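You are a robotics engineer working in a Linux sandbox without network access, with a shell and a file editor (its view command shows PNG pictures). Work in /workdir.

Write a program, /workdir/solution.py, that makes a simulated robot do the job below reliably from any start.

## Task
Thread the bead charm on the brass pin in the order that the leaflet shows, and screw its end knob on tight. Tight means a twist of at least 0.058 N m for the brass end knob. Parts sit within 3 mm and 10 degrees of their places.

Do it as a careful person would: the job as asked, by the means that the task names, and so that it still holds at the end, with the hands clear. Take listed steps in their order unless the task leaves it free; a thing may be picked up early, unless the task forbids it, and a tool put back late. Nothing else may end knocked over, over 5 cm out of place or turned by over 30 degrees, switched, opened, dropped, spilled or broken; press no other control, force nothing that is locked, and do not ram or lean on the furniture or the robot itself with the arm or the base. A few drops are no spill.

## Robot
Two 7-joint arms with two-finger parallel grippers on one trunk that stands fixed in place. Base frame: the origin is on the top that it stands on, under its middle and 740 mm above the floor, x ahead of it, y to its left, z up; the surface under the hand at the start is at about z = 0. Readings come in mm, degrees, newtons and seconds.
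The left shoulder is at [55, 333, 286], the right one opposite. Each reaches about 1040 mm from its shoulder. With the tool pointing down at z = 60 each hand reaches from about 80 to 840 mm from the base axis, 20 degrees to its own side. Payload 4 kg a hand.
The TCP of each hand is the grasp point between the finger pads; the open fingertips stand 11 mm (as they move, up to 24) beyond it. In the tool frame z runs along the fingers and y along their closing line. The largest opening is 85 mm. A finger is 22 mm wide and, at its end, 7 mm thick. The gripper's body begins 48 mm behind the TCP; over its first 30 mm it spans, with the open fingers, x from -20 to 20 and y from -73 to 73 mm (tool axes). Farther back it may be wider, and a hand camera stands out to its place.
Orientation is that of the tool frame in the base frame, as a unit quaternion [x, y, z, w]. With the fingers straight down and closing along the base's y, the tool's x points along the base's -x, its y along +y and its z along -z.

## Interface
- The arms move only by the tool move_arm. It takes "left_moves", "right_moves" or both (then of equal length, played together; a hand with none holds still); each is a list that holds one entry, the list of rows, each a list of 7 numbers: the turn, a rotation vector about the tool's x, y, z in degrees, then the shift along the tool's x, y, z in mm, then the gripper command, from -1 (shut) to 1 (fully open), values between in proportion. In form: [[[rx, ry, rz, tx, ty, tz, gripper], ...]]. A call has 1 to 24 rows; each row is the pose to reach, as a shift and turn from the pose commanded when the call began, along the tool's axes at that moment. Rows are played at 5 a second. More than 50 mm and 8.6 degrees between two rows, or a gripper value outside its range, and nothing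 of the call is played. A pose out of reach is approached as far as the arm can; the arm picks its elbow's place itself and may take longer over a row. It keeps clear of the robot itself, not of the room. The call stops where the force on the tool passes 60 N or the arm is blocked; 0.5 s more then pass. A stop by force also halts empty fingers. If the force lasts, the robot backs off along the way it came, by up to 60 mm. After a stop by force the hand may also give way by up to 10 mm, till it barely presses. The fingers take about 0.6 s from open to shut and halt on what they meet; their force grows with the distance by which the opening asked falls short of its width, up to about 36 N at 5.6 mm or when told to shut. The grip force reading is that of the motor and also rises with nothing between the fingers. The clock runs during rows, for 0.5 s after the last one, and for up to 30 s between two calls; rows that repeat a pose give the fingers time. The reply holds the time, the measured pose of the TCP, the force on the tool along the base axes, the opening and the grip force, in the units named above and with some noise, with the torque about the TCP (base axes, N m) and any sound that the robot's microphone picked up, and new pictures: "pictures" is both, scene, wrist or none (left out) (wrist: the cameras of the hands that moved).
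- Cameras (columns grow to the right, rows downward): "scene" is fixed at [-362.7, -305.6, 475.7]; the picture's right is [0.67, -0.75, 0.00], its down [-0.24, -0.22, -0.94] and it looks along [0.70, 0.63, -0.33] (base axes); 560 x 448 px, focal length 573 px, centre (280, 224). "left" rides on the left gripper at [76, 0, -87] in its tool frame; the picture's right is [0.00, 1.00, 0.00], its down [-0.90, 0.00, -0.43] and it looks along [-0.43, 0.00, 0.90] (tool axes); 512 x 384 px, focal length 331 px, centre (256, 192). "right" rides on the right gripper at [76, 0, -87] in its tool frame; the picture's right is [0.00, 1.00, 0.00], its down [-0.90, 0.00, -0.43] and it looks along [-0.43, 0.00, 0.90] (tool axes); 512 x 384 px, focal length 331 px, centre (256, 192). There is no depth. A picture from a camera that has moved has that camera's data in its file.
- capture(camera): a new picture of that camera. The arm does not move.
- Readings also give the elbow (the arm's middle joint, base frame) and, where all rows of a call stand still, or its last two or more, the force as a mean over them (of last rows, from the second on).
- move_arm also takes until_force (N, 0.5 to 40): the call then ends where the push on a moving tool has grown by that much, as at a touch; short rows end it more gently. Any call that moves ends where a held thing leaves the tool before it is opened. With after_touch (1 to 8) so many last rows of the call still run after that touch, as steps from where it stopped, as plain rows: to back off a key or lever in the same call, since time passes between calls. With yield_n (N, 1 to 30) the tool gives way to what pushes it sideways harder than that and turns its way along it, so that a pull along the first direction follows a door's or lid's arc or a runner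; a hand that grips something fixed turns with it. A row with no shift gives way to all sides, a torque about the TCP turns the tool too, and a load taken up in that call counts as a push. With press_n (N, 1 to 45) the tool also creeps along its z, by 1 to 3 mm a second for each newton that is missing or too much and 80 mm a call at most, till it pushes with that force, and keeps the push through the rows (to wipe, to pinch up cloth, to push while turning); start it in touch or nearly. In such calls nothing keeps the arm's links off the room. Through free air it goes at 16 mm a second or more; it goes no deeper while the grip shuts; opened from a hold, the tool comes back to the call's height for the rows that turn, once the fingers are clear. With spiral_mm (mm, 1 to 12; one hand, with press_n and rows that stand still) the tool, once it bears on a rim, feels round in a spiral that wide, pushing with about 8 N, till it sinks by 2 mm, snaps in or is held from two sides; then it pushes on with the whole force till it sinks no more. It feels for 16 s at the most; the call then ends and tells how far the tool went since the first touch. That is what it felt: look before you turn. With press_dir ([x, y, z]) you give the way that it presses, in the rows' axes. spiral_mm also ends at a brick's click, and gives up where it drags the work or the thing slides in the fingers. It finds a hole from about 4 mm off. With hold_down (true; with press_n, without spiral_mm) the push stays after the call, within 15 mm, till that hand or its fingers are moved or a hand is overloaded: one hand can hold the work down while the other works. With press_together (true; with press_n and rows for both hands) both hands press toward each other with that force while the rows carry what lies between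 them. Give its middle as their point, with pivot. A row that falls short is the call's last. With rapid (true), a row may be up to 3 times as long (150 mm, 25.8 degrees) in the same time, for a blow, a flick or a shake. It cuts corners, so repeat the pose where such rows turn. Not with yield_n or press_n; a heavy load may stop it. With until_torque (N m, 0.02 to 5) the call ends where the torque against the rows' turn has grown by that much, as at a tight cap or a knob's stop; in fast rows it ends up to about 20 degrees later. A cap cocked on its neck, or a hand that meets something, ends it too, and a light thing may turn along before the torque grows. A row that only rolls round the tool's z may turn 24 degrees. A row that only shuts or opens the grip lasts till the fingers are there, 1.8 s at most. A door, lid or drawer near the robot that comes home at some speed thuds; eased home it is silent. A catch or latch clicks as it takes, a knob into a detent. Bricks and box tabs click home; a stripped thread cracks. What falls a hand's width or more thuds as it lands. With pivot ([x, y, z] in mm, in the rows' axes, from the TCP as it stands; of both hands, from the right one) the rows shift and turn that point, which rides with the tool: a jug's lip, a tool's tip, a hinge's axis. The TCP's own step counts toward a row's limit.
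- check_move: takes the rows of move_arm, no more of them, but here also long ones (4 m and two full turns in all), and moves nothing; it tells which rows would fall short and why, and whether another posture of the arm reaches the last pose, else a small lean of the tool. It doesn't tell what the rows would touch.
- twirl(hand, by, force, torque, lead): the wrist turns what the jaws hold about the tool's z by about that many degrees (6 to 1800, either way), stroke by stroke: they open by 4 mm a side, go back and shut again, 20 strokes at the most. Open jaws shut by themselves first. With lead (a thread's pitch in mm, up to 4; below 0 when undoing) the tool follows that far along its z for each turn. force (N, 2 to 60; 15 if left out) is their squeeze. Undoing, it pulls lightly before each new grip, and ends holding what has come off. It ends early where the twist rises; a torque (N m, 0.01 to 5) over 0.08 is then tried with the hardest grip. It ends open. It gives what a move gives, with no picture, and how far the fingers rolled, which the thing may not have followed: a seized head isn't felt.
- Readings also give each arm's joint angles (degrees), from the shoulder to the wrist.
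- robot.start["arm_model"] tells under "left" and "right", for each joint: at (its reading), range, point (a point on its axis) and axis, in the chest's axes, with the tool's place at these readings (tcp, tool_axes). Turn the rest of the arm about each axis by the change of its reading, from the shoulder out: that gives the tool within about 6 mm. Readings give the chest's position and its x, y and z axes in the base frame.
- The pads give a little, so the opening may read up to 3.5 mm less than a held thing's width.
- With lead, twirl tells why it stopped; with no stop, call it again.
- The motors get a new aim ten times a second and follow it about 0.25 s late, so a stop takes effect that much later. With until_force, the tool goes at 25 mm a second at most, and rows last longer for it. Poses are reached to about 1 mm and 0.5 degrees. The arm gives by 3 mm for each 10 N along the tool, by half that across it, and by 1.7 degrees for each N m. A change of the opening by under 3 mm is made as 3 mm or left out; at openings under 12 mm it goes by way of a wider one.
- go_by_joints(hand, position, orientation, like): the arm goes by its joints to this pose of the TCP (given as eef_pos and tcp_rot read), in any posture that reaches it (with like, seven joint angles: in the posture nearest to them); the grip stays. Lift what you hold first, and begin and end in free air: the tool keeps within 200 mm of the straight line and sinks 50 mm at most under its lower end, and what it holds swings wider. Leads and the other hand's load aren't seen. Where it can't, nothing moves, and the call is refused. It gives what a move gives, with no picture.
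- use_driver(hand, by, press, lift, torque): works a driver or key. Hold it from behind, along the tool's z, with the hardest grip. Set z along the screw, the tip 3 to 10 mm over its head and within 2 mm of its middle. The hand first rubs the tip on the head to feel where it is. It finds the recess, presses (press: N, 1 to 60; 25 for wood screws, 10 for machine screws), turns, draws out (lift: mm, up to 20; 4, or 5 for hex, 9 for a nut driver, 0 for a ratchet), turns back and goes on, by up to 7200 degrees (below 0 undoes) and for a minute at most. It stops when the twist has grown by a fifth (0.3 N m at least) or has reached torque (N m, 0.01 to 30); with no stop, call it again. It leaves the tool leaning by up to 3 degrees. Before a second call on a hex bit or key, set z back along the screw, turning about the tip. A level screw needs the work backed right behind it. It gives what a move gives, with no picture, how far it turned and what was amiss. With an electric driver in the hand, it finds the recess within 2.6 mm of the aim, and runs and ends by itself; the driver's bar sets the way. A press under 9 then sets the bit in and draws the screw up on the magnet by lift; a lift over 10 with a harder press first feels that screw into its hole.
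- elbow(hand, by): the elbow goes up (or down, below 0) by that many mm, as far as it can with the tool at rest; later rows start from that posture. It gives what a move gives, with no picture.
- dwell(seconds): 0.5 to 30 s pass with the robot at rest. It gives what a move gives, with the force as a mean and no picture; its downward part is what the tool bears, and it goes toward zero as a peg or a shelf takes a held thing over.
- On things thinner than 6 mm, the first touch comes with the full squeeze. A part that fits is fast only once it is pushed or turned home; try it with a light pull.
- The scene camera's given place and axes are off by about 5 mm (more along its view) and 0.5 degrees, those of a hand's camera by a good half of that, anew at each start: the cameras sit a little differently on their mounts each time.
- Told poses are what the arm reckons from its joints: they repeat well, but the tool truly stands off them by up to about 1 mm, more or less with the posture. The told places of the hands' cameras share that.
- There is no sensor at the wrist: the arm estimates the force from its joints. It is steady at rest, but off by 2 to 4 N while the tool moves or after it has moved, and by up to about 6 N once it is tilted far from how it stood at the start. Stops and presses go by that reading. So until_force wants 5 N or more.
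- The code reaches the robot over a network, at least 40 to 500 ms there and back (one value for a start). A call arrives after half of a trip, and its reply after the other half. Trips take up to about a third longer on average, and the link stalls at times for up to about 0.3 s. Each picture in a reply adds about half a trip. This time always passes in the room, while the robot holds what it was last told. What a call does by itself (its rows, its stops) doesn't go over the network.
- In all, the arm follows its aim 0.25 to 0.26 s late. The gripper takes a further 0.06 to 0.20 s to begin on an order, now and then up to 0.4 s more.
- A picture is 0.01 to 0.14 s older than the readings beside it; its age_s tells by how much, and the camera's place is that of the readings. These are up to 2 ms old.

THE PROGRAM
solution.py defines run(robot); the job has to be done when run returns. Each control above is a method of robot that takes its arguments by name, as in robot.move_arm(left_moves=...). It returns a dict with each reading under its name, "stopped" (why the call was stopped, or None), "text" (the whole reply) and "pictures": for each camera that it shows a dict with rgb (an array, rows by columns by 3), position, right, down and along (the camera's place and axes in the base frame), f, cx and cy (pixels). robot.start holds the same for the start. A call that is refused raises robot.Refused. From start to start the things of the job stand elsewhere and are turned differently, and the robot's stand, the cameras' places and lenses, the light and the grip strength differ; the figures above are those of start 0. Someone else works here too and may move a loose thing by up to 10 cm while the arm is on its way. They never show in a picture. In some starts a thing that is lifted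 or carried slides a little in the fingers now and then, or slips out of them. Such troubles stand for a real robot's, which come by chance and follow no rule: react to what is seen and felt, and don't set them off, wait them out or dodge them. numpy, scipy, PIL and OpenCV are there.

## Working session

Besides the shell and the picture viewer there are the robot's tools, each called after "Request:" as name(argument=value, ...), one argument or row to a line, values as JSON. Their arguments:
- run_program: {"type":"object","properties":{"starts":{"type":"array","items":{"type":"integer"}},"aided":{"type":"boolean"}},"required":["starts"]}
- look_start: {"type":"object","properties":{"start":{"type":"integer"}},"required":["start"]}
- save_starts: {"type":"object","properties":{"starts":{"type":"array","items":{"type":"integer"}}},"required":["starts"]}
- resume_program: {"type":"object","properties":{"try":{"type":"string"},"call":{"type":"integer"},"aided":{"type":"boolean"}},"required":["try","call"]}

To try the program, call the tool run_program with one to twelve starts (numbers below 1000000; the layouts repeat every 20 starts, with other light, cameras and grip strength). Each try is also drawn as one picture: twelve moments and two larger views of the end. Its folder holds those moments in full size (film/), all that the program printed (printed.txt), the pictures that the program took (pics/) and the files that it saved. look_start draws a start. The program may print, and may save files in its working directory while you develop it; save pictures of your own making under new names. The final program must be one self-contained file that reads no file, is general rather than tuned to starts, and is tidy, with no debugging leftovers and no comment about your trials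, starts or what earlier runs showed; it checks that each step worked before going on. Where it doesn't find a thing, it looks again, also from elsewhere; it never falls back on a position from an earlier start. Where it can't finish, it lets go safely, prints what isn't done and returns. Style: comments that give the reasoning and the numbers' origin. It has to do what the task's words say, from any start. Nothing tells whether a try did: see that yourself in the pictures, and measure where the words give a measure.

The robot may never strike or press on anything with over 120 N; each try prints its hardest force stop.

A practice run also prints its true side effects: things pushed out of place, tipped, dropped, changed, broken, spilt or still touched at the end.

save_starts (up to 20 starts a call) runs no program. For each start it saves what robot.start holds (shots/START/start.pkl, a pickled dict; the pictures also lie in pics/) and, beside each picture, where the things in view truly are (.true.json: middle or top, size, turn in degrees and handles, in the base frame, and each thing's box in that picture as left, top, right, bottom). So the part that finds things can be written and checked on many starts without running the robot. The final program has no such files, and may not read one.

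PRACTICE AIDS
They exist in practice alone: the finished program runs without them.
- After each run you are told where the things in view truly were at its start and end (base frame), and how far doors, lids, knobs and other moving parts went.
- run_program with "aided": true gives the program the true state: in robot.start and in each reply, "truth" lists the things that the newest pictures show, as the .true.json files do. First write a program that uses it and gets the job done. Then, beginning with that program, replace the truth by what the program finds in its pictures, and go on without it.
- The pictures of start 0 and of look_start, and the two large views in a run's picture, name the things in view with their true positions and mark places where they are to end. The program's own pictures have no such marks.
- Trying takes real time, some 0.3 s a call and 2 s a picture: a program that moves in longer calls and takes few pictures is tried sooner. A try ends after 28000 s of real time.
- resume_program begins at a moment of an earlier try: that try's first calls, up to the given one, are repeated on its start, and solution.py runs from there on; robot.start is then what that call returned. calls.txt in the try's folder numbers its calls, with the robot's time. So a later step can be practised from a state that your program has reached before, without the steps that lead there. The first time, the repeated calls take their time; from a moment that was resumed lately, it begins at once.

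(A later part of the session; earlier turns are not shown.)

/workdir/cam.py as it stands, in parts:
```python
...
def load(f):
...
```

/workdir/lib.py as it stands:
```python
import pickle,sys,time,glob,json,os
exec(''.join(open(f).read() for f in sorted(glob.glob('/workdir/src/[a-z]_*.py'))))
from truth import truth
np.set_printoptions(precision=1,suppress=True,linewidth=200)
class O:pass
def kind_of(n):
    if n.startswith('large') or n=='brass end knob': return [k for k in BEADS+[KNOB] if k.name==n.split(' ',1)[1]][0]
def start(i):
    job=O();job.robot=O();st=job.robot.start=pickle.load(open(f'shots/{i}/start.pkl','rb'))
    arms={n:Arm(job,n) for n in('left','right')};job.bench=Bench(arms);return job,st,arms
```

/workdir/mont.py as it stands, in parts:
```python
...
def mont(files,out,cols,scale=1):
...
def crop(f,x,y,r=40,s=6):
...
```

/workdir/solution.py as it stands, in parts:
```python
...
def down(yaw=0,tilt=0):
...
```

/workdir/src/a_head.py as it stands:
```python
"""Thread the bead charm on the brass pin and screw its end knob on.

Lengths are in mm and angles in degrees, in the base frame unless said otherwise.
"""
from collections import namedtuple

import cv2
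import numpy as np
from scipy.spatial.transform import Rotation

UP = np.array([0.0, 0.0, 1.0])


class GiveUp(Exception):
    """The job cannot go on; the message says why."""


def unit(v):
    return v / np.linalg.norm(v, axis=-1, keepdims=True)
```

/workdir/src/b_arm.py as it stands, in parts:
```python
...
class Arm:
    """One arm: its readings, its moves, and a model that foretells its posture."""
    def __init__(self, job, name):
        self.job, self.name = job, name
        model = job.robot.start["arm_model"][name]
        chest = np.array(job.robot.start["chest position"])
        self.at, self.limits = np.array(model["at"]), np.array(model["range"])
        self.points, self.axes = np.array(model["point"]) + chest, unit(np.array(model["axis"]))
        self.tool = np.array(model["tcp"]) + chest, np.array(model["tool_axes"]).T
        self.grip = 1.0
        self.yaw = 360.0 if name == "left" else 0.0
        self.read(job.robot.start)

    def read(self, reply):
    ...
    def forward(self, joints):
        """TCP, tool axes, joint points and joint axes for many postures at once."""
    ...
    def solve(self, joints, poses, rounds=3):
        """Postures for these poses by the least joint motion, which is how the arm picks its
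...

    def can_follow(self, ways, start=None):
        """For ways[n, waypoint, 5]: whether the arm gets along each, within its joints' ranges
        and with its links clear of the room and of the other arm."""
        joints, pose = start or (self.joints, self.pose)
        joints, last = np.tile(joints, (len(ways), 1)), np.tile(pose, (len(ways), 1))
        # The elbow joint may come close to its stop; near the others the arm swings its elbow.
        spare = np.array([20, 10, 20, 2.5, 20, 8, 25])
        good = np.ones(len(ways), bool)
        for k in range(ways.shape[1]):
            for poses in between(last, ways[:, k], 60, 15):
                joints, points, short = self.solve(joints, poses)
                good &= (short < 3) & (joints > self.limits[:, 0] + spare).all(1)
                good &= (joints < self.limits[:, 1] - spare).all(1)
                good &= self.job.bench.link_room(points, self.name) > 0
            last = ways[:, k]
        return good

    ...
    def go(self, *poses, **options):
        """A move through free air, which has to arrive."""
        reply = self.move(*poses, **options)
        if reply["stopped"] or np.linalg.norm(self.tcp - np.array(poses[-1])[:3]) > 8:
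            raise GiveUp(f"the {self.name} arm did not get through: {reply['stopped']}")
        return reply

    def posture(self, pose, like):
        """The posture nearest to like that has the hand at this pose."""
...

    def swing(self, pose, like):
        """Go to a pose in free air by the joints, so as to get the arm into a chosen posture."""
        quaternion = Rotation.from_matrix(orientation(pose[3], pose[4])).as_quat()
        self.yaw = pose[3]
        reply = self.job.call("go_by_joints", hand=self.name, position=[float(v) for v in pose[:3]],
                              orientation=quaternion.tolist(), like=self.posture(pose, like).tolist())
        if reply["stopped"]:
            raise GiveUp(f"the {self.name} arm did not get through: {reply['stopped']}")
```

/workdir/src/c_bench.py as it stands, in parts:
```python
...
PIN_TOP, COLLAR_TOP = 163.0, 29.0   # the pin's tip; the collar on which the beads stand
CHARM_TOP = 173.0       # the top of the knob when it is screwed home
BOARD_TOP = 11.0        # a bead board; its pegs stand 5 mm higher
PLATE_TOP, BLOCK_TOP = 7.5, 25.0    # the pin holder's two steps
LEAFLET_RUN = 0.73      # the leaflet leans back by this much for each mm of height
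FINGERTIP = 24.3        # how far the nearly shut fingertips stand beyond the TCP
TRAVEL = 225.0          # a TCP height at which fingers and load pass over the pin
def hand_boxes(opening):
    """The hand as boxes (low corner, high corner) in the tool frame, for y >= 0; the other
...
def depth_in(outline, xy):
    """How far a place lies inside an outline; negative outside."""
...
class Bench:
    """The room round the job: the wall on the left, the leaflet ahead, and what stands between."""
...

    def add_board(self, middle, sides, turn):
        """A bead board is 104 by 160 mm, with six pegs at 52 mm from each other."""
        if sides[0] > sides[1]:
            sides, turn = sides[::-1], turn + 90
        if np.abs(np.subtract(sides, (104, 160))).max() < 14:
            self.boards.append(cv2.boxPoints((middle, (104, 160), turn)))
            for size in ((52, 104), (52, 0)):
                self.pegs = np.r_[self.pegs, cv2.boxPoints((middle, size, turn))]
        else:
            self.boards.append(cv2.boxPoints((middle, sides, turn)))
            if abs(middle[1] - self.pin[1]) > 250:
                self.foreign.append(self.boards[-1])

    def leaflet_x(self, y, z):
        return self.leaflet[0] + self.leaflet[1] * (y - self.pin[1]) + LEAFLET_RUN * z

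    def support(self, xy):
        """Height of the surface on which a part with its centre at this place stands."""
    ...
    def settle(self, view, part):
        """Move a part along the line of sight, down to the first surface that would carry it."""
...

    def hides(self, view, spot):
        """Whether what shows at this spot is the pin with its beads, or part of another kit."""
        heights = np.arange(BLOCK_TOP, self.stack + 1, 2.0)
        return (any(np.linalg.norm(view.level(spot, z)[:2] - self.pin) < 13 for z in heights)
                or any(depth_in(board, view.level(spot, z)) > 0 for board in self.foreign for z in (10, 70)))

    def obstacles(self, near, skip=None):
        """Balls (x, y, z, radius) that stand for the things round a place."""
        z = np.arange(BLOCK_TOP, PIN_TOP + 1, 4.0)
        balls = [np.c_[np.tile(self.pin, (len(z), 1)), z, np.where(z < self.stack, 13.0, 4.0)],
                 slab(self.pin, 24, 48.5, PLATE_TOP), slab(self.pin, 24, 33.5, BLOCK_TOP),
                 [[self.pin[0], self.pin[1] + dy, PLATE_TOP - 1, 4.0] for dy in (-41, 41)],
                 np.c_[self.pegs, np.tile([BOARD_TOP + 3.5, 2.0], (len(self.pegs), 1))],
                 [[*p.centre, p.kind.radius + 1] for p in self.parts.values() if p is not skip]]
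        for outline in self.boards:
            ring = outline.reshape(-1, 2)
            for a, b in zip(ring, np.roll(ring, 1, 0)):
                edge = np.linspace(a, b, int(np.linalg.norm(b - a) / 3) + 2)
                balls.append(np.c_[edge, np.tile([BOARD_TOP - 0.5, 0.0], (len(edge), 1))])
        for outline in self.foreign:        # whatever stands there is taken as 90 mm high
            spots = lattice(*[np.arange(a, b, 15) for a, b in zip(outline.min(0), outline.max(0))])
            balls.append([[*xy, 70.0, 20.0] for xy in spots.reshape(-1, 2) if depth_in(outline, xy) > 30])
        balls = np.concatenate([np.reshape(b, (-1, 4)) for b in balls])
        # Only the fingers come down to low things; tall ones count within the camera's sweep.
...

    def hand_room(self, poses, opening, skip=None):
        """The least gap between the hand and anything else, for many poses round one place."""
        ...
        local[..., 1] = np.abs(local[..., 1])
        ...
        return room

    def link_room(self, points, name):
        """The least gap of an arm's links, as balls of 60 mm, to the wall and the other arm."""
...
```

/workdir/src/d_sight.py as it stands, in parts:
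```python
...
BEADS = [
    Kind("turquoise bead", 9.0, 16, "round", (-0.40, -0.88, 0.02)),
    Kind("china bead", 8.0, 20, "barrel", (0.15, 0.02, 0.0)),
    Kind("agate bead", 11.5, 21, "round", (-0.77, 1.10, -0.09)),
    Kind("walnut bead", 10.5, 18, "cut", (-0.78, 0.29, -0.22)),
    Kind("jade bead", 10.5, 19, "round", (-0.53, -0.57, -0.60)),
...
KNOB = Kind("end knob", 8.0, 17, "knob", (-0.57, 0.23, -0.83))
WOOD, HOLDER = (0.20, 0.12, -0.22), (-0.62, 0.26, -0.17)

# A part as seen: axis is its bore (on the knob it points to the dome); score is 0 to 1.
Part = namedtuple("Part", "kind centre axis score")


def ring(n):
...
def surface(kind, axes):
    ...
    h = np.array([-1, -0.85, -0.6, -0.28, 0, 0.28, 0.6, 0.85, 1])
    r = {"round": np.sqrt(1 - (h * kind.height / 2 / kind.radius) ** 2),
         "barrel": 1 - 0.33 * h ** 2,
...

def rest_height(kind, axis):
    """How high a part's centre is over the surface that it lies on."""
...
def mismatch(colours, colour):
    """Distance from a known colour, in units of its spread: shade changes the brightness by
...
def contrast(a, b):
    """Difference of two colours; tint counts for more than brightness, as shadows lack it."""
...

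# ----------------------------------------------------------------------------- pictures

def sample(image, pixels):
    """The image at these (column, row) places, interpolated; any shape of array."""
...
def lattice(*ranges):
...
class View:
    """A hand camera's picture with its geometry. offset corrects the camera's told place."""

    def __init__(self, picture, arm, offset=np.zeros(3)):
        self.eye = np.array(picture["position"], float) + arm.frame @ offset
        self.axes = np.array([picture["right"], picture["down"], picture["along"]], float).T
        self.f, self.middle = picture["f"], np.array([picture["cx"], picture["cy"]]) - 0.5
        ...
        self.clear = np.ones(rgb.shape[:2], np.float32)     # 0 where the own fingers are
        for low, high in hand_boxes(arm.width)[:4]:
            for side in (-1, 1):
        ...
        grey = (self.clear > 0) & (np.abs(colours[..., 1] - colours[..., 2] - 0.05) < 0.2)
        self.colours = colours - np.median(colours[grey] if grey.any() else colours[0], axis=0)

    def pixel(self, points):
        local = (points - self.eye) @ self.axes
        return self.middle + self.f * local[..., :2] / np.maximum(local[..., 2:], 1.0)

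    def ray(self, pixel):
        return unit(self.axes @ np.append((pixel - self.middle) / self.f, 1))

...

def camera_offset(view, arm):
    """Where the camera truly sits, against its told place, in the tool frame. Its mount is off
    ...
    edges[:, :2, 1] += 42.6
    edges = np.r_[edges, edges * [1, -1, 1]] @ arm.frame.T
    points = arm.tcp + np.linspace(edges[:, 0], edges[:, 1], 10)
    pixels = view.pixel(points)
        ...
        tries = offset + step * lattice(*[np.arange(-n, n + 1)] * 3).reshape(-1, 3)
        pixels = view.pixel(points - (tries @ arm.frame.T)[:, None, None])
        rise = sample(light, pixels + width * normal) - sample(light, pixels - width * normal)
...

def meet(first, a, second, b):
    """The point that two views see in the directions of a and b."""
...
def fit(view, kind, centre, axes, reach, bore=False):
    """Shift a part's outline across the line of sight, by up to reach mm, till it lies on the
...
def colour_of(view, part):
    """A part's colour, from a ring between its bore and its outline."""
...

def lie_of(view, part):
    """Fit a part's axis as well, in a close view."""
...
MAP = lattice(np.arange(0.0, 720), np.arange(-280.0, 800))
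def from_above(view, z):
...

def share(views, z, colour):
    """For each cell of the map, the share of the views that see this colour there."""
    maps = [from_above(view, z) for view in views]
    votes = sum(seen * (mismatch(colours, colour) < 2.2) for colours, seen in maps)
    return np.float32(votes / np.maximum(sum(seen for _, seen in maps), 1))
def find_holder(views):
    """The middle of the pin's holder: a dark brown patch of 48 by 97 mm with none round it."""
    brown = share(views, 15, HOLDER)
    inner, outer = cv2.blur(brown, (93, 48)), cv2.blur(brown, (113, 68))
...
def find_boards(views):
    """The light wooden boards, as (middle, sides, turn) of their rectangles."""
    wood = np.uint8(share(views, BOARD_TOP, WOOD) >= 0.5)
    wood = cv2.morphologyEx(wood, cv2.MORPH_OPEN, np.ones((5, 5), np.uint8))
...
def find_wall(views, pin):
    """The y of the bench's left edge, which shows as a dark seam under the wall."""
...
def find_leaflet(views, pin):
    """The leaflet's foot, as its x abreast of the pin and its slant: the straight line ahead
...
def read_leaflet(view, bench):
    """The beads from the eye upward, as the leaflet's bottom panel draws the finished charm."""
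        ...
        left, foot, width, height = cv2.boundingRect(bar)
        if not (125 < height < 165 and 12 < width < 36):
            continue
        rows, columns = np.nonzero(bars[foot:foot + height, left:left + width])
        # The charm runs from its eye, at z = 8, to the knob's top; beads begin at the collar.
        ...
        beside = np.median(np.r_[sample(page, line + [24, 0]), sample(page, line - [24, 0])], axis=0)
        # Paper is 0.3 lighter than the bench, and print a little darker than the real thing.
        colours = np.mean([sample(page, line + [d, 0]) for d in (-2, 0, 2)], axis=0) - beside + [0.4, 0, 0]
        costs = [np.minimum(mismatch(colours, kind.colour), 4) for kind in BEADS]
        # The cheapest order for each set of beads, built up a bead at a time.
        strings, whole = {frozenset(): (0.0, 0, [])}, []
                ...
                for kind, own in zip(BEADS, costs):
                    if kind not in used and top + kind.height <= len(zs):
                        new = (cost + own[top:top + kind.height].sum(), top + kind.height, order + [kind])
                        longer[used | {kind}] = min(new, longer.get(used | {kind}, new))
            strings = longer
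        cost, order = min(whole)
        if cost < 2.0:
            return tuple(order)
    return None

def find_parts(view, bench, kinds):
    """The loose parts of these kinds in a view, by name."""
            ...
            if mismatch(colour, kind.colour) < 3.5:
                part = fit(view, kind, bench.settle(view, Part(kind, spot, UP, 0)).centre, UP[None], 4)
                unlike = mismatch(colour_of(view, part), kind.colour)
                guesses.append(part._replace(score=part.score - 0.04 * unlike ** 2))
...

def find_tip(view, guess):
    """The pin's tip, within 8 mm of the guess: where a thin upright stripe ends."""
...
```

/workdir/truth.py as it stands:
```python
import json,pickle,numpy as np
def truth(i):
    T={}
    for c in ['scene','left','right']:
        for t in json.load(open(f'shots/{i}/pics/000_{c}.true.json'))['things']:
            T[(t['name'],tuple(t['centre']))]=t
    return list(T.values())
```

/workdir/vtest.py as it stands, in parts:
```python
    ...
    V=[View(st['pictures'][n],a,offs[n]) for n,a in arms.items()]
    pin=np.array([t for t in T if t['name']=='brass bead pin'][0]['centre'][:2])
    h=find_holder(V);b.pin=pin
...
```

View /workdir/v/a.png

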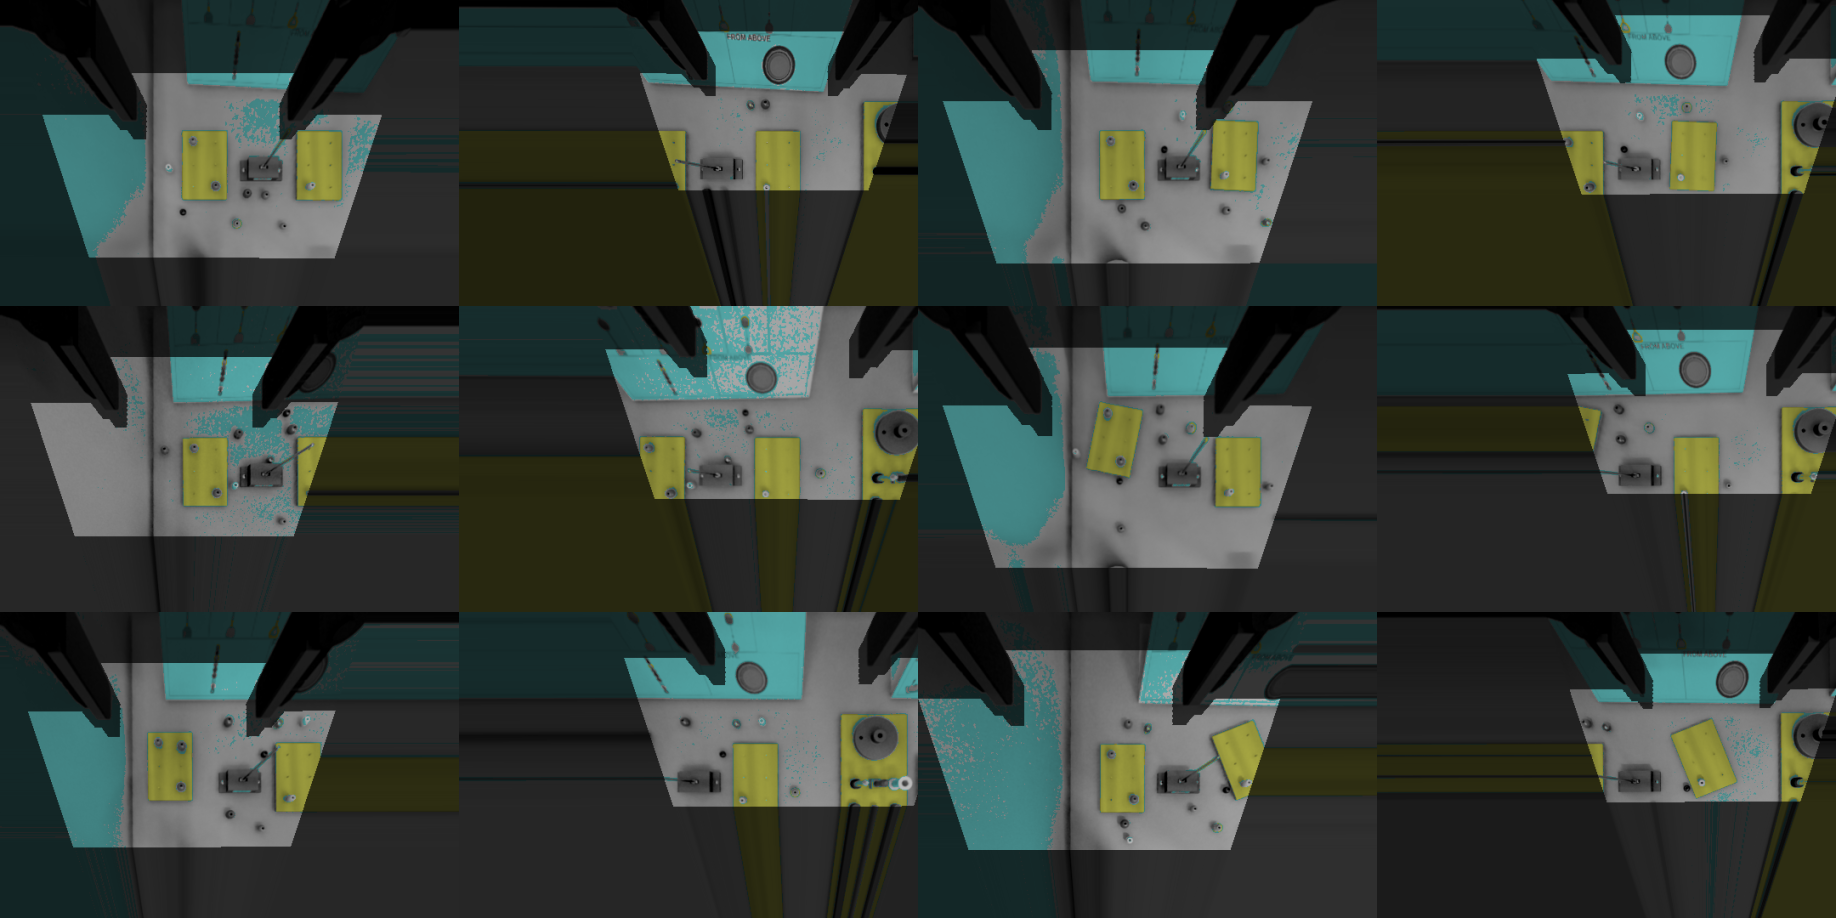

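```bash
cd /workdir && python3 - <<'EOF'
s=open('src/d_sight.py').read()
s=s.replace("hand_boxes(arm.width)[:4]","hand_boxes(arm.width)[:3]")
s=s.replace("mismatch(colours, colour) < 2.2","mismatch(colours, colour) < 1.3")
s=s.replace('''    r = {"round": np.sqrt(1 - (h * kind.height / 2 / kind.radius) ** 2),''','''    r = {"round": np.sqrt(np.abs(1 - (h * kind.height / 2 / kind.radius) ** 2)),''')
s=s.replace('''        if not (125 < height < 165 and 12 < width < 36):
            continue
''','''        whole_view = foot > 6 and seen[foot - 6:foot + height + 6, left:left + width].all()
        if not (125 < height < 165 and 12 < width < 36 and whole_view):
            continue
''')
s=s.replace("UP[None], 4)\n","UP[None], 4, bore=True)\n")
s=s.replace("        if cost < 2.0:\n","        print('   cost',round(cost,2),round(sorted(whole)[1][0],2),height,width)#DEBUG\n        if cost < 2.0:\n")
open('src/d_sight.py','w').write(s)
EOF
python3 vtest.py | cut -c1-260
```

```text
   cost 1.75 1.93 147 18
0 holder [2. 0.] wall 264.0 leaf [522.0, 0.05] [517.0] boards 2 2 0 ['tuchagwajaamob', None]
     left  EXTRA amethyst bead [382.6 343.7  19. ] 0.96
     right  BAD china bead [ 195.4 -352.8    0. ] 0.51 vis=False BAD walnut bead [70.7 -4.3 25. ] 0.41 vis=False
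1 holder [-1. -1.] wall 260.0 leaf [536.0, 0.0] [] boards 3 2 1 [None, None]
     left  BAD end knob [-3.6 75.3  0.5] 0.42 vis=False
     right  BAD china bead [   3.  -142.7    0. ] 0.47 vis=False BAD walnut bead [ -14.4 -216.3   -4.5] 0.53 vis=False
   cost 1.55 1.77 149 24
2 holder [ 2. -6.] wall 260.0 leaf [510.0, 0.09] [] boards 3 2 1 ['tuchagwajaamob', None]
     left  EXTRA amethyst bead [319.5 409.3  19. ] 1.06
   cost 1.54 1.74 143 21
3 holder [1. 0.] wall 259.0 leaf [522.0, -0.02] [521.0] boards 3 1 1 ['tuchagwajaamob', None]
     left  BAD walnut bead [  49.  -159.     7.5] 0.50 vis=False EXTRA amethyst bead [360.2 390.7  19. ] 1.01
     right  BAD china bead [ 150.9 -290.1  -11. ] 0.40 vis=False BAD walnut bead [  75.6 -185.2   25. ] 0.48 vis=False
   cost 1.49 1.7 148 22
   cost 1.51 1.72 144 27
4 holder [1. 0.] wall 259.0 leaf [443.0, 0.0] [439.0] boards 3 0 1 ['tuchagwajaamob', 'tuchagwajaamob']
     left  BAD end knob [ 60.  188.3   0.5] 0.67 vis=False
   cost 1.52 1.73 141 20
5 holder None wall 259.0 leaf [495.0, 0.01] [494.0] boards 3 1 1 ['tuchagwajaamob', None]
     left  EXTRA amethyst bead [382.3 543.1  19. ] 0.98
     right  BAD china bead [ 100.7 -299.5    0. ] 0.57 vis=False EXTRA quartz bead [302.2 242.5  21. ] 0.87
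   cost 1.63 1.83 143 21
6 holder [3. 3.] wall 259.0 leaf [473.0, 0.05] [469.0] boards 3 0 1 ['tuchagwajaamob', None]
     left  EXTRA glass bead [227.9 389.4  20.5] 0.79
     right  BAD china bead [ 227.5 -175.6    0. ] 0.58 vis=False BAD walnut bead [ -39.4 -261.7    7.5] 0.53 vis=False
   cost 1.94 2.01 145 19
7 holder [2. 1.] wall 261.0 leaf [531.0, 0.03] [527.0] boards 3 2 1 ['tuchagwajaamob', None]
     left  EXTRA amethyst bead [383.1 344.9  19. ] 0.95
     right  BAD walnut bead [ 107.  -178.2    7.5] 0.41 vis=False EXTRA amethyst bead [382.1 346.2  19. ] 0.93
   cost 1.51 1.73 143 21
8 holder [ 1. -6.] wall 260.0 leaf [534.0, -0.01] [] boards 3 1 1 ['tuchagwajaamob', None]
     left  BAD china bead [ 269.6 -330.6  -11. ] 0.50 vis=False
     right  BAD china bead [ 268.5 -331.6  -11. ] 0.57 vis=False EXTRA quartz bead [277.7 174.6  21. ] 0.89
   cost 1.42 1.65 150 21
9 holder [ 1. -1.] wall 263.0 leaf [497.0, 0.0] [495.0] boards 3 2 1 ['tuchagwajaamob', None]
     left  BAD walnut bead [-0.5 -6.3 -0. ] 0.55 vis=False
   cost 1.6 1.8 147 19
   cost 2.18 2.25 136 19
10 holder [1. 0.] wall 258.0 leaf [505.0, -0.02] [504.0] boards 3 2 1 ['tuchagwajaamob', None]
   cost 2.11 2.21 138 18
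11 holder [ 1. -2.] wall 258.0 leaf [517.0, -0.01] [516.0] boards 3 2 1 [None, None]
     left  EXTRA glass bead [349.1 321.5  20.5] 0.90 EXTRA amethyst bead [461.6 351.7  19. ] 0.90
     right  BAD china bead [ 151.9 -383.1    0. ] 0.47 vis=False
   cost 1.69 1.85 144 19
12 holder [ 4. -2.] wall 260.0 leaf [524.0, -0.06] [518.0] boards 3 2 1 ['tuchagwajaamob', None]
     left  BAD walnut bead [-65.1 257.7   7.5] 0.51 vis=False
   cost 1.72 1.88 146 19
13 holder [0. 2.] wall 259.0 leaf [521.0, 0.0] [] boards 3 2 1 ['tuchagwajaamob', None]
     right  BAD agate bead [-0.3  5.1 -0.5] 0.97 vis=True BAD walnut bead [ 88.9 -68.    7.5] 0.49 vis=False BAD obsidian bead [-1.2  4.3  0.5] 0.91 vis=True BAD end knob [-0.8  4.1  0.5] 0.64 vis=True
   cost 1.56 1.78 149 21
   cost 1.66 1.78 143 24
14 holder [2. 0.] wall 259.0 leaf [499.0, 0.0] [496.0] boards 3 2 1 ['tuchagwajaamob', 'tuchagwajaamob']
     right  BAD china bead [ 230.9 -149.3    0. ] 0.41 vis=False
15 holder [0. 0.] wall 260.0 leaf [512.0, 0.01] [509.0] boards 3 2 1 [None, None]
     left  BAD walnut bead [ 95.  206.6   7.5] 0.58 vis=False EXTRA amethyst bead [379.9 343.8  19. ] 0.98
     right  BAD china bead [155.5 -43.1   0. ] 0.37 vis=False BAD walnut bead [ 99.9 115.    7.5] 0.44 vis=False
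   cost 1.63 1.75 143 20
   cost 1.56 1.77 144 24
16 holder None wall 260.0 leaf [478.0, 0.03] [475.0] boards 2 1 0 ['tuchagwajaamob', 'tuchagwajaamob']
     left  BAD walnut bead [  86.6 -119.7   -3.5] 0.43 vis=False BAD quartz bead [ 20.4 292.9 -11. ] 0.36 vis=False BAD amethyst bead [  1.2   3.7 -11. ] 0.47 vis=False
     right  BAD walnut bead [  88.  -202.    -3.5] 0.42 vis=False BAD obsidian bead [-120.8 -538.    11.5] 0.52 vis=False
   cost 1.59 1.76 142 20
17 holder None wall 267.0 leaf [512.0, 0.03] [510.0] boards 3 0 1 ['tuchagwajaamob', None]
     left  BAD walnut bead [ 113.  -121.6    7.5] 0.36 vis=False
     right  BAD china bead [  51.5 -137.9    0. ] 0.57 vis=False BAD amber bead [ -95.9 -626.9    0. ] 0.71 vis=False BAD end knob [  50.8 -652.3    0.5] 0.60 vis=False
   cost 1.77 1.86 147 20
18 holder [0. 1.] wall 259.0 leaf [517.0, -0.05] [514.0] boards 3 2 1 ['tuchagwajaamob', None]
     left  EXTRA glass bead [249.3 272.1  20.5] 1.03
     right  BAD china bead [ 299.1 -282.4    0. ] 0.53 vis=False
   cost 1.57 1.79 146 20
   cost 3.19 3.2 129 19
19 holder [-1.  2.] wall 261.0 leaf [511.0, -0.05] [514.0] boards 3 1 1 ['tuchagwajaamob', None]
     right  BAD walnut bead [ 110.3 -142.5    7.5] 0.46 vis=False BAD end knob [-3.4  2.1  0.5] 0.72 vis=True BAD glass bead [-4.3  2.2 -0.5] 0.89 vis=True
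247 [ 0.3  -0.25 -0.03  0.92  0.11] [1.38 1.39 0.34 0.14 0.32] [0.47 0.59 0.62 0.64 0.66 0.68 0.69 0.69 0.69 0.7 ] [0.47 0.52 0.59 0.6  0.61 0.63 0.64 0.64 0.65 0.67] 8.351109266281128
```

```bash
cd /workdir && cat > t1.py <<'EOF'
from lib import *
from mont import *
import builtins
src=open('src/d_sight.py').read().replace("        costs = [np.minimum(","        LOG.append(colours)\n        costs = [np.minimum(").replace("print('   cost'","(lambda *a:0)('   cost'")
LOG=[];exec(src);G=[];out=[]
for i in range(20):
    job,st,arms=start(i);b=job.bench;T=truth(i)
    offs={n:camera_offset(View(st['pictures'][n],a),a) for n,a in arms.items()}
    V=[View(st['pictures'][n],a,offs[n]) for n,a in arms.items()]
    pin=b.pin=np.array([t for t in T if t['name']=='brass bead pin'][0]['centre'][:2]);b.wall=pin[1]+259;b.leaflet=find_leaflet(V,pin)
    for r in find_boards(V):b.add_board(*r)
    for v in V:
        if read_leaflet(v,b):G.append(LOG[-1])
    F=find_parts(V[1],b,[BEADS[1]])
    for p in F.values():
        if p.score<.6: out.append(crop(st['pictures']['right']['rgb'][...,::-1],*V[1].pixel(p.centre),40,3))
mont(out,'v/a.png',7)
np.set_printoptions(precision=2);G=np.array(G);z=0
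for k in BEADS[:7]:
    seg=G[:,z+4:z+k.height-4].mean(1);print(k.name,k.colour,seg.mean(0),seg.std(0));z+=k.height
print(G.mean(0)[::3].T)
EOF
python3 t1.py
```

```text
turquoise bead (-0.4, -0.88, 0.02) [-0.4  -0.48 -0.02] [0.04 0.08 0.01]
china bead (0.15, 0.02, 0.0) [ 0.08  0.02 -0.03] [0.02 0.01 0.01]
agate bead (-0.77, 1.1, -0.09) [-0.71  0.78 -0.02] [0.02 0.04 0.01]
walnut bead (-0.78, 0.29, -0.22) [-0.86  0.19 -0.14] [0.04 0.02 0.02]
jade bead (-0.53, -0.57, -0.6) [-0.62 -0.44 -0.5 ] [0.02 0.03 0.02]
amber bead (-0.27, 0.25, -1.15) [-0.27  0.22 -0.67] [0.02 0.01 0.05]
obsidian bead (-1.29, 0.03, 0.02) [-1.13  0.06 -0.09] [0.07 0.04 0.05]
[[-0.59 -0.51 -0.42 -0.36 -0.31 -0.15 -0.02  0.04  0.09  0.14  0.06 -0.33 -0.71 -0.82 -0.78 -0.74 -0.69 -0.61 -0.61 -0.76 -0.84 -0.87 -0.87 -0.82 -0.84 -0.81 -0.75 -0.67 -0.61 -0.56 -0.58 -0.57
  -0.48 -0.38 -0.28 -0.17 -0.19 -0.51 -0.92 -1.13 -1.15 -1.06 -0.88 -0.7  -0.62 -0.59 -0.44 -0.25]
 [-0.37 -0.52 -0.54 -0.45 -0.29 -0.12 -0.03  0.    0.01  0.01  0.05  0.18  0.44  0.67  0.8   0.85  0.82  0.67  0.5   0.37  0.27  0.23  0.2   0.12 -0.03 -0.21 -0.37 -0.46 -0.48 -0.42 -0.26 -0.05
   0.13  0.21  0.23  0.22  0.19  0.17  0.13  0.07  0.04  0.06  0.1   0.13  0.16  0.18  0.17  0.14]
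 [-0.05 -0.02 -0.01 -0.02 -0.03 -0.03 -0.03 -0.03 -0.03 -0.03 -0.02 -0.04 -0.05 -0.03 -0.   -0.   -0.02 -0.03 -0.05 -0.09 -0.11 -0.13 -0.14 -0.17 -0.25 -0.34 -0.43 -0.49 -0.51 -0.5  -0.53 -0.57
  -0.63 -0.7  -0.73 -0.64 -0.49 -0.4  -0.26 -0.12 -0.05 -0.09 -0.18 -0.27 -0.36 -0.43 -0.39 -0.27]]
```

View /workdir/v/a.png

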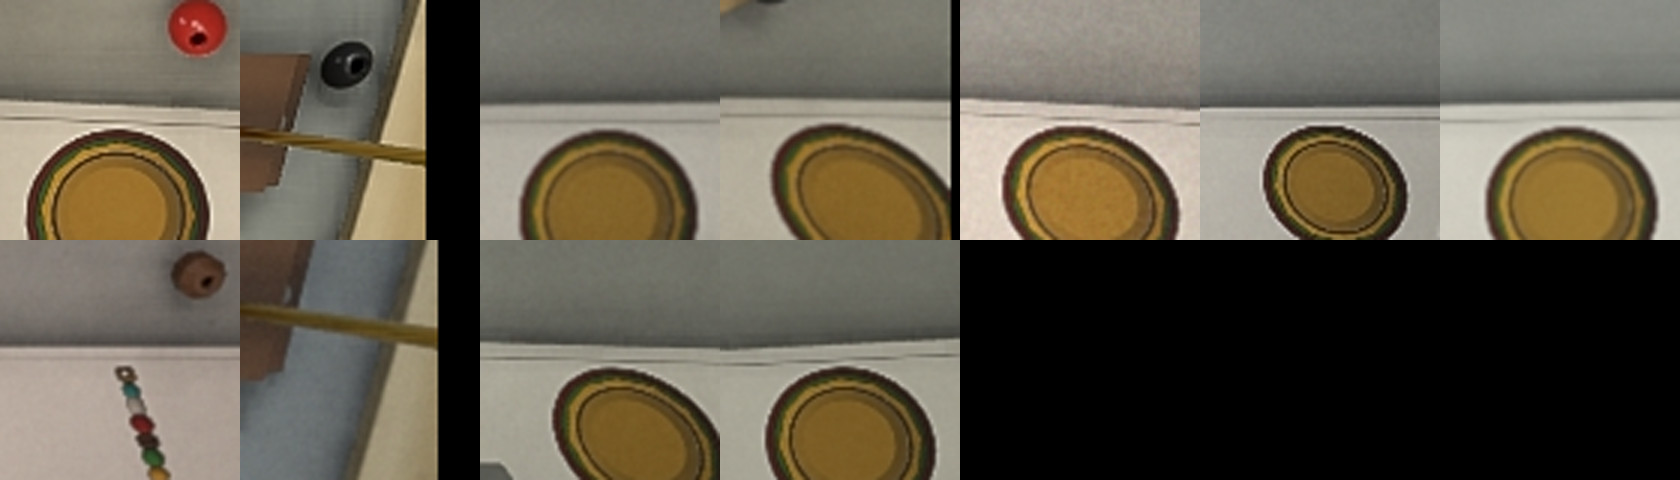

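```bash
cd /workdir && python3 - <<'EOF'
s=open('src/d_sight.py').read()
def rep(a,b):
    global s
    assert s.count(a)==1,a
    s=s.replace(a,b)
rep('''def share(views, z, colour):''','''def share(views, z, colour, within):''')
rep("mismatch(colours, colour) < 1.3","mismatch(colours, colour) < within")
rep("share(views, 15, HOLDER)","share(views, 15, HOLDER, 2.0)")
rep("share(views, BOARD_TOP, WOOD)","share(views, BOARD_TOP, WOOD, 1.3)")
rep('''        # Paper is 0.3 lighter than the bench, and print a little darker than the real thing.
        colours = np.mean([sample(page, line + [d, 0]) for d in (-2, 0, 2)], axis=0) - beside + [0.4, 0, 0]
        costs = [np.minimum(mismatch(colours, kind.colour), 4) for kind in BEADS]
''','''        # The paper is 0.4 lighter than the bench, and print has 0.7 of the real tint.
        colours = (sample(page, line) - beside + [0.4, 0, 0]) / [1, 0.7, 0.7]
        costs = [[kind.height * float(mismatch(colours[top + 4:top + kind.height - 4].mean(0), kind.colour))
                  for top in range(len(zs) - kind.height + 1)] for kind in BEADS]
''')
rep('''                    if kind not in used and top + kind.height <= len(zs):
                        new = (cost + own[top:top + kind.height].sum(), top + kind.height, order + [kind])
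''','''                    if kind not in used and top < len(own):
                        new = (cost + own[top], top + kind.height, order + [kind])
''')
rep("if cost < 2.0:","if cost < 1.3:")
rep('''    """A hand camera's picture with its geometry. offset corrects the camera's told place."""

    def __init__(self, picture, arm, offset=np.zeros(3)):
        self.eye = np.array(picture["position"], float) + arm.frame @ offset
''','''    """A hand camera's picture with its geometry, corrected for how the camera truly sits."""

    def __init__(self, picture, arm):
        self.tcp, self.frame = arm.tcp, arm.frame
        self.eye = np.array(picture["position"], float) + arm.frame @ arm.camera_shift
''')
rep('''        self.colours = colours - np.median(colours[grey] if grey.any() else colours[0], axis=0)
''','''        self.colours = colours - np.median(colours[grey] if grey.any() else colours[0], axis=0)
        self.turn(arm.camera_turn)

    def turn(self, by):
        """Turn the camera about the TCP, which leaves the fingers where they are in the picture."""
        turn = Rotation.from_rotvec(self.frame @ by).as_matrix()
        self.eye, self.axes = self.tcp + turn @ (self.eye - self.tcp), turn @ self.axes
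''')
rep("def camera_offset(view, arm):","def camera_shift(view):")
rep("edges * [1, -1, 1]] @ arm.frame.T","edges * [1, -1, 1]] @ view.frame.T")
rep("points = arm.tcp + np.linspace","points = view.tcp + np.linspace")
rep("(tries @ arm.frame.T)","(tries @ view.frame.T)")
rep('''def meet(first''','''def camera_turn(views, sightings):
    """How the camera is turned on its mount, in radians about the tool's axes: a turn puts
    a part at different places when the hand looks at it from different sides."""
    rows, gaps = [np.eye(3) * 120], [np.zeros(3)]       # 0.5 degrees weigh as much as 1 mm
    for (a, seen_a), (b, seen_b) in combinations(zip(views, sightings), 2):
        for name in seen_a.keys() & seen_b.keys():
            moves = []
            for view, centre in ((a, seen_a[name].centre), (b, seen_b[name].centre)):
                move, sight = np.cross(view.frame.T, centre - view.tcp), centre - view.eye
                moves.append((move - move[:, 2:] * sight / sight[2]).T)
            gap = seen_b[name].centre - seen_a[name].centre
            if np.linalg.norm(gap) < 10:
                rows.append(moves[0] - moves[1])
                gaps.append(gap)
    return np.linalg.lstsq(np.concatenate(rows), np.concatenate(gaps), rcond=None)[0]


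def meet(first''')
rep('''def lie_of(view, part):''','''def judged(view, part):
    """The part with its score lowered for a colour that is unlike its kind's."""
    return part._replace(score=part.score - 0.04 * mismatch(colour_of(view, part), part.kind.colour) ** 2)


def lie_of(view, part):''')
old=s[s.index("def find_parts("):s.index("def find_tip(")]
rep(old,'''def find_parts(view, bench):
    """The loose parts in a view, by name."""
    colours, seen = from_above(view, 10)
    # A part differs from its surroundings on all sides (but two: it may touch its like).
    disc = cv2.getStructuringElement(cv2.MORPH_ELLIPSE, (13, 13)).astype(np.float32)
    inside, around = cv2.filter2D(colours, -1, disc / disc.sum()), cv2.blur(colours, (4, 4))
    blob = np.sort([contrast(inside, np.roll(around, shift, (0, 1)))
                    for shift in np.int32(np.round(15 * ring(12)))], axis=0)[2]
    blob *= cv2.erode(np.uint8(seen), np.ones((17, 17), np.uint8))
    peaks = (blob > 0.1) & (blob == cv2.dilate(blob, np.ones((9, 9), np.uint8)))
    found = {}
    for xy, colour in zip(MAP[peaks], inside[peaks]):
        starts = [bench.settle(view, Part(kind, np.append(xy, 10.0), UP, 0)) for kind in BEADS + [KNOB]
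                  if mismatch(colour, kind.colour) < 3.5]
        fits = [judged(view, fit(view, p.kind, p.centre, UP[None], 4, bore=True))
                for p in starts if bench.may_lie(view, p.centre, 5)]
        for best in sorted(fits, key=lambda p: -p.score)[:1]:
            rival = found[best.kind.name].score if best.kind.name in found else FAINT
            if best.score > rival and bench.may_lie(view, best.centre, -2):
                found[best.kind.name] = bench.settle(view, best)
    return found


''')
rep('''Part = namedtuple("Part", "kind centre axis score")
''','''# An outline that lies on clear edges scores 0.6 to 0.8, and a dark bore adds up to 0.3.
Part = namedtuple("Part", "kind centre axis score")
FAINT, CLEAR = 0.42, 0.62
''')
rep("# A part as seen: axis is its bore (on the knob it points to the dome); score is 0 to 1.","# A part as seen: axis is its bore (on the knob it points to the dome).")
open('src/d_sight.py','w').write(s)

s=open('src/a_head.py').read()
rep("from collections import namedtuple\n","from collections import namedtuple\nfrom itertools import combinations\n")
rep('''def unit(v):''','''class Retry(Exception):
    """One attempt failed, and another may work; the message says why."""


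def unit(v):''')
open('src/a_head.py','w').write(s)

s=open('src/b_arm.py').read()
rep("        self.grip = 1.0\n","        self.grip = 1.0\n        self.camera_shift, self.camera_turn = np.zeros(3), np.zeros(3)\n")
rep('''        joints, pose = start or (self.joints, self.pose)
        joints, last = np.tile(joints, (len(ways), 1)), np.tile(pose, (len(ways), 1))
''','''        joints, last = np.tile(joints, (len(ways), 1)), ways[:, 0]
''')
rep("def can_follow(self, ways, start=None):","def can_follow(self, ways, joints):")
rep("whether the arm gets along each, within its joints' ranges\n        and with its links clear of the room and of the other arm.","whether the arm gets along each from this posture, within\n        its joints' ranges and clear of the room and of the other arm.")
rep("np.array([20, 10, 20, 2.5, 20, 8, 25])","np.array([12, 10, 12, 2.5, 12, 8, 15])")
rep("for k in range(ways.shape[1]):","for k in range(1, ways.shape[1]):")
rep("link_room(points, self.name) > 0","arm_room(poses, points, self.name) > 0")
rep('''            raise GiveUp(f"the {self.name} arm did not get through: {reply['stopped']}")
        return reply
''','''            raise Retry(f"the {self.name} arm did not get through: {reply['stopped']}")
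        return reply
''')
old=s[s.index("    def swing("):]
rep(old,'''    def swing(self, joints, yaw):
        """Go into a posture by the joints, in free air; yaw is the hand's there."""
        tcp, frame, _, _ = self.forward(joints[None])
        reply = self.job.call("go_by_joints", hand=self.name, position=tcp[0].tolist(), like=joints.tolist(),
                              orientation=Rotation.from_matrix(frame[0]).as_quat().tolist())
        self.yaw = yaw
        if reply["stopped"]:
            raise Retry(f"the {self.name} arm did not get through: {reply['stopped']}")

    def view(self):
        reply = self.job.call("capture", camera=self.name)
        return View(reply["pictures"][self.name], self)


''')
open('src/b_arm.py','w').write(s)

s=open('src/c_bench.py').read()
old=s[s.index("    def hides("):s.index("    def obstacles")]
rep(old,'''    def may_lie(self, view, spot, margin):
        """Whether what shows at this spot may be a loose part, and is not on the leaflet, on
        the wall, on the pin or on another kit's board."""
        heights = np.arange(BLOCK_TOP, self.stack + 1, 2.0)
        return (spot[0] < self.leaflet_x(spot[1], 0) + margin and spot[1] < self.wall + 5 + margin
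                and all(np.linalg.norm(view.level(spot, z)[:2] - self.pin) > 12 for z in heights)
                and all(depth_in(board, view.level(spot, z)) < 0 for board in self.foreign for z in (10, 70)))

''')
rep("for p in self.parts.values() if p is not skip]]","for name, p in self.parts.items() if name != skip]]")
old=s[s.index("    def hand_room("):]
rep(old,'''    def plane_room(self, poses, opening):
        """The least gap from the hand to the wall, the leaflet and, its fingers apart, the boards."""
        corners = np.array([lattice(*zip(low * [1, 0, 1] - high * [0, 1, 0], high)).reshape(-1, 3)
                            for low, high in hand_boxes(opening)]).reshape(-1, 3)
        x, y, z = (orientation(poses[:, 3], poses[:, 4]) @ corners.T + poses[:, :3, None]).transpose(1, 0, 2)
        gap = np.minimum(self.wall - y, (self.leaflet_x(y, z) - x) / np.hypot(1, LEAFLET_RUN))
        return np.minimum(gap.min(1), z[:, 16:].min(1) - BOARD_TOP)

    def hand_room(self, poses, opening, skip=None):
        """The least gap between the hand and anything else, for many poses round one place."""
        balls = self.obstacles(poses[:, :3].mean(0), skip).astype(np.float32)
        local = np.float32((balls[None, :, :3] - poses[:, None, :3]) @ orientation(poses[:, 3], poses[:, 4]))
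        local[..., 1] = np.abs(local[..., 1])
        room = self.plane_room(poses, opening)
        for low, high in np.float32(hand_boxes(opening)):
            out = np.maximum(low - local, local - high)
            gap = np.linalg.norm(np.maximum(out, 0), axis=2) + np.minimum(out.max(2), 0)
            room = np.minimum(room, (gap - balls[:, 3]).min(1))
        return room

    def arm_room(self, poses, points, name):
        """The least gap of an arm, its links as balls of 60 mm, to the room and the other arm."""
        def chain(p, tcp, frames):
            t = np.linspace(0, 1, 5)[:, None]
            links = [p[:, a, None] * (1 - t) + p[:, b, None] * t for a, b in ((2, 3), (3, 5), (5, 6))]
            hand = np.array([[0, 0, -20], [0, 0, -80], [50, 0, -110]]) @ frames.transpose(0, 2, 1)
            return np.concatenate(links + [tcp[:, None] + hand], 1)
        other = self.arms["right" if name == "left" else "left"]
        tcp, frames, joints, _ = other.forward(other.joints[None])
        own = chain(points, poses[:, :3], orientation(poses[:, 3], poses[:, 4]))
        theirs = np.r_[chain(joints, tcp, frames)[0], joints[0, :2]]
        apart = np.linalg.norm(own[:, :, None] - theirs, axis=3).min((1, 2)) - 125
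        return np.minimum.reduce([apart, self.wall - own[:, :-3, 1].max(1) - 65, self.plane_room(poses, 24)])

    def free_spot(self, skip):
        """A bare place, far from everything, where the left hand can come straight down."""
        spots = self.pin + lattice(np.arange(-180.0, 200, 10), np.arange(-270.0, 150, 10)).reshape(-1, 2)
        from_base = np.linalg.norm(spots - self.arms["left"].points[0, :2], axis=1)
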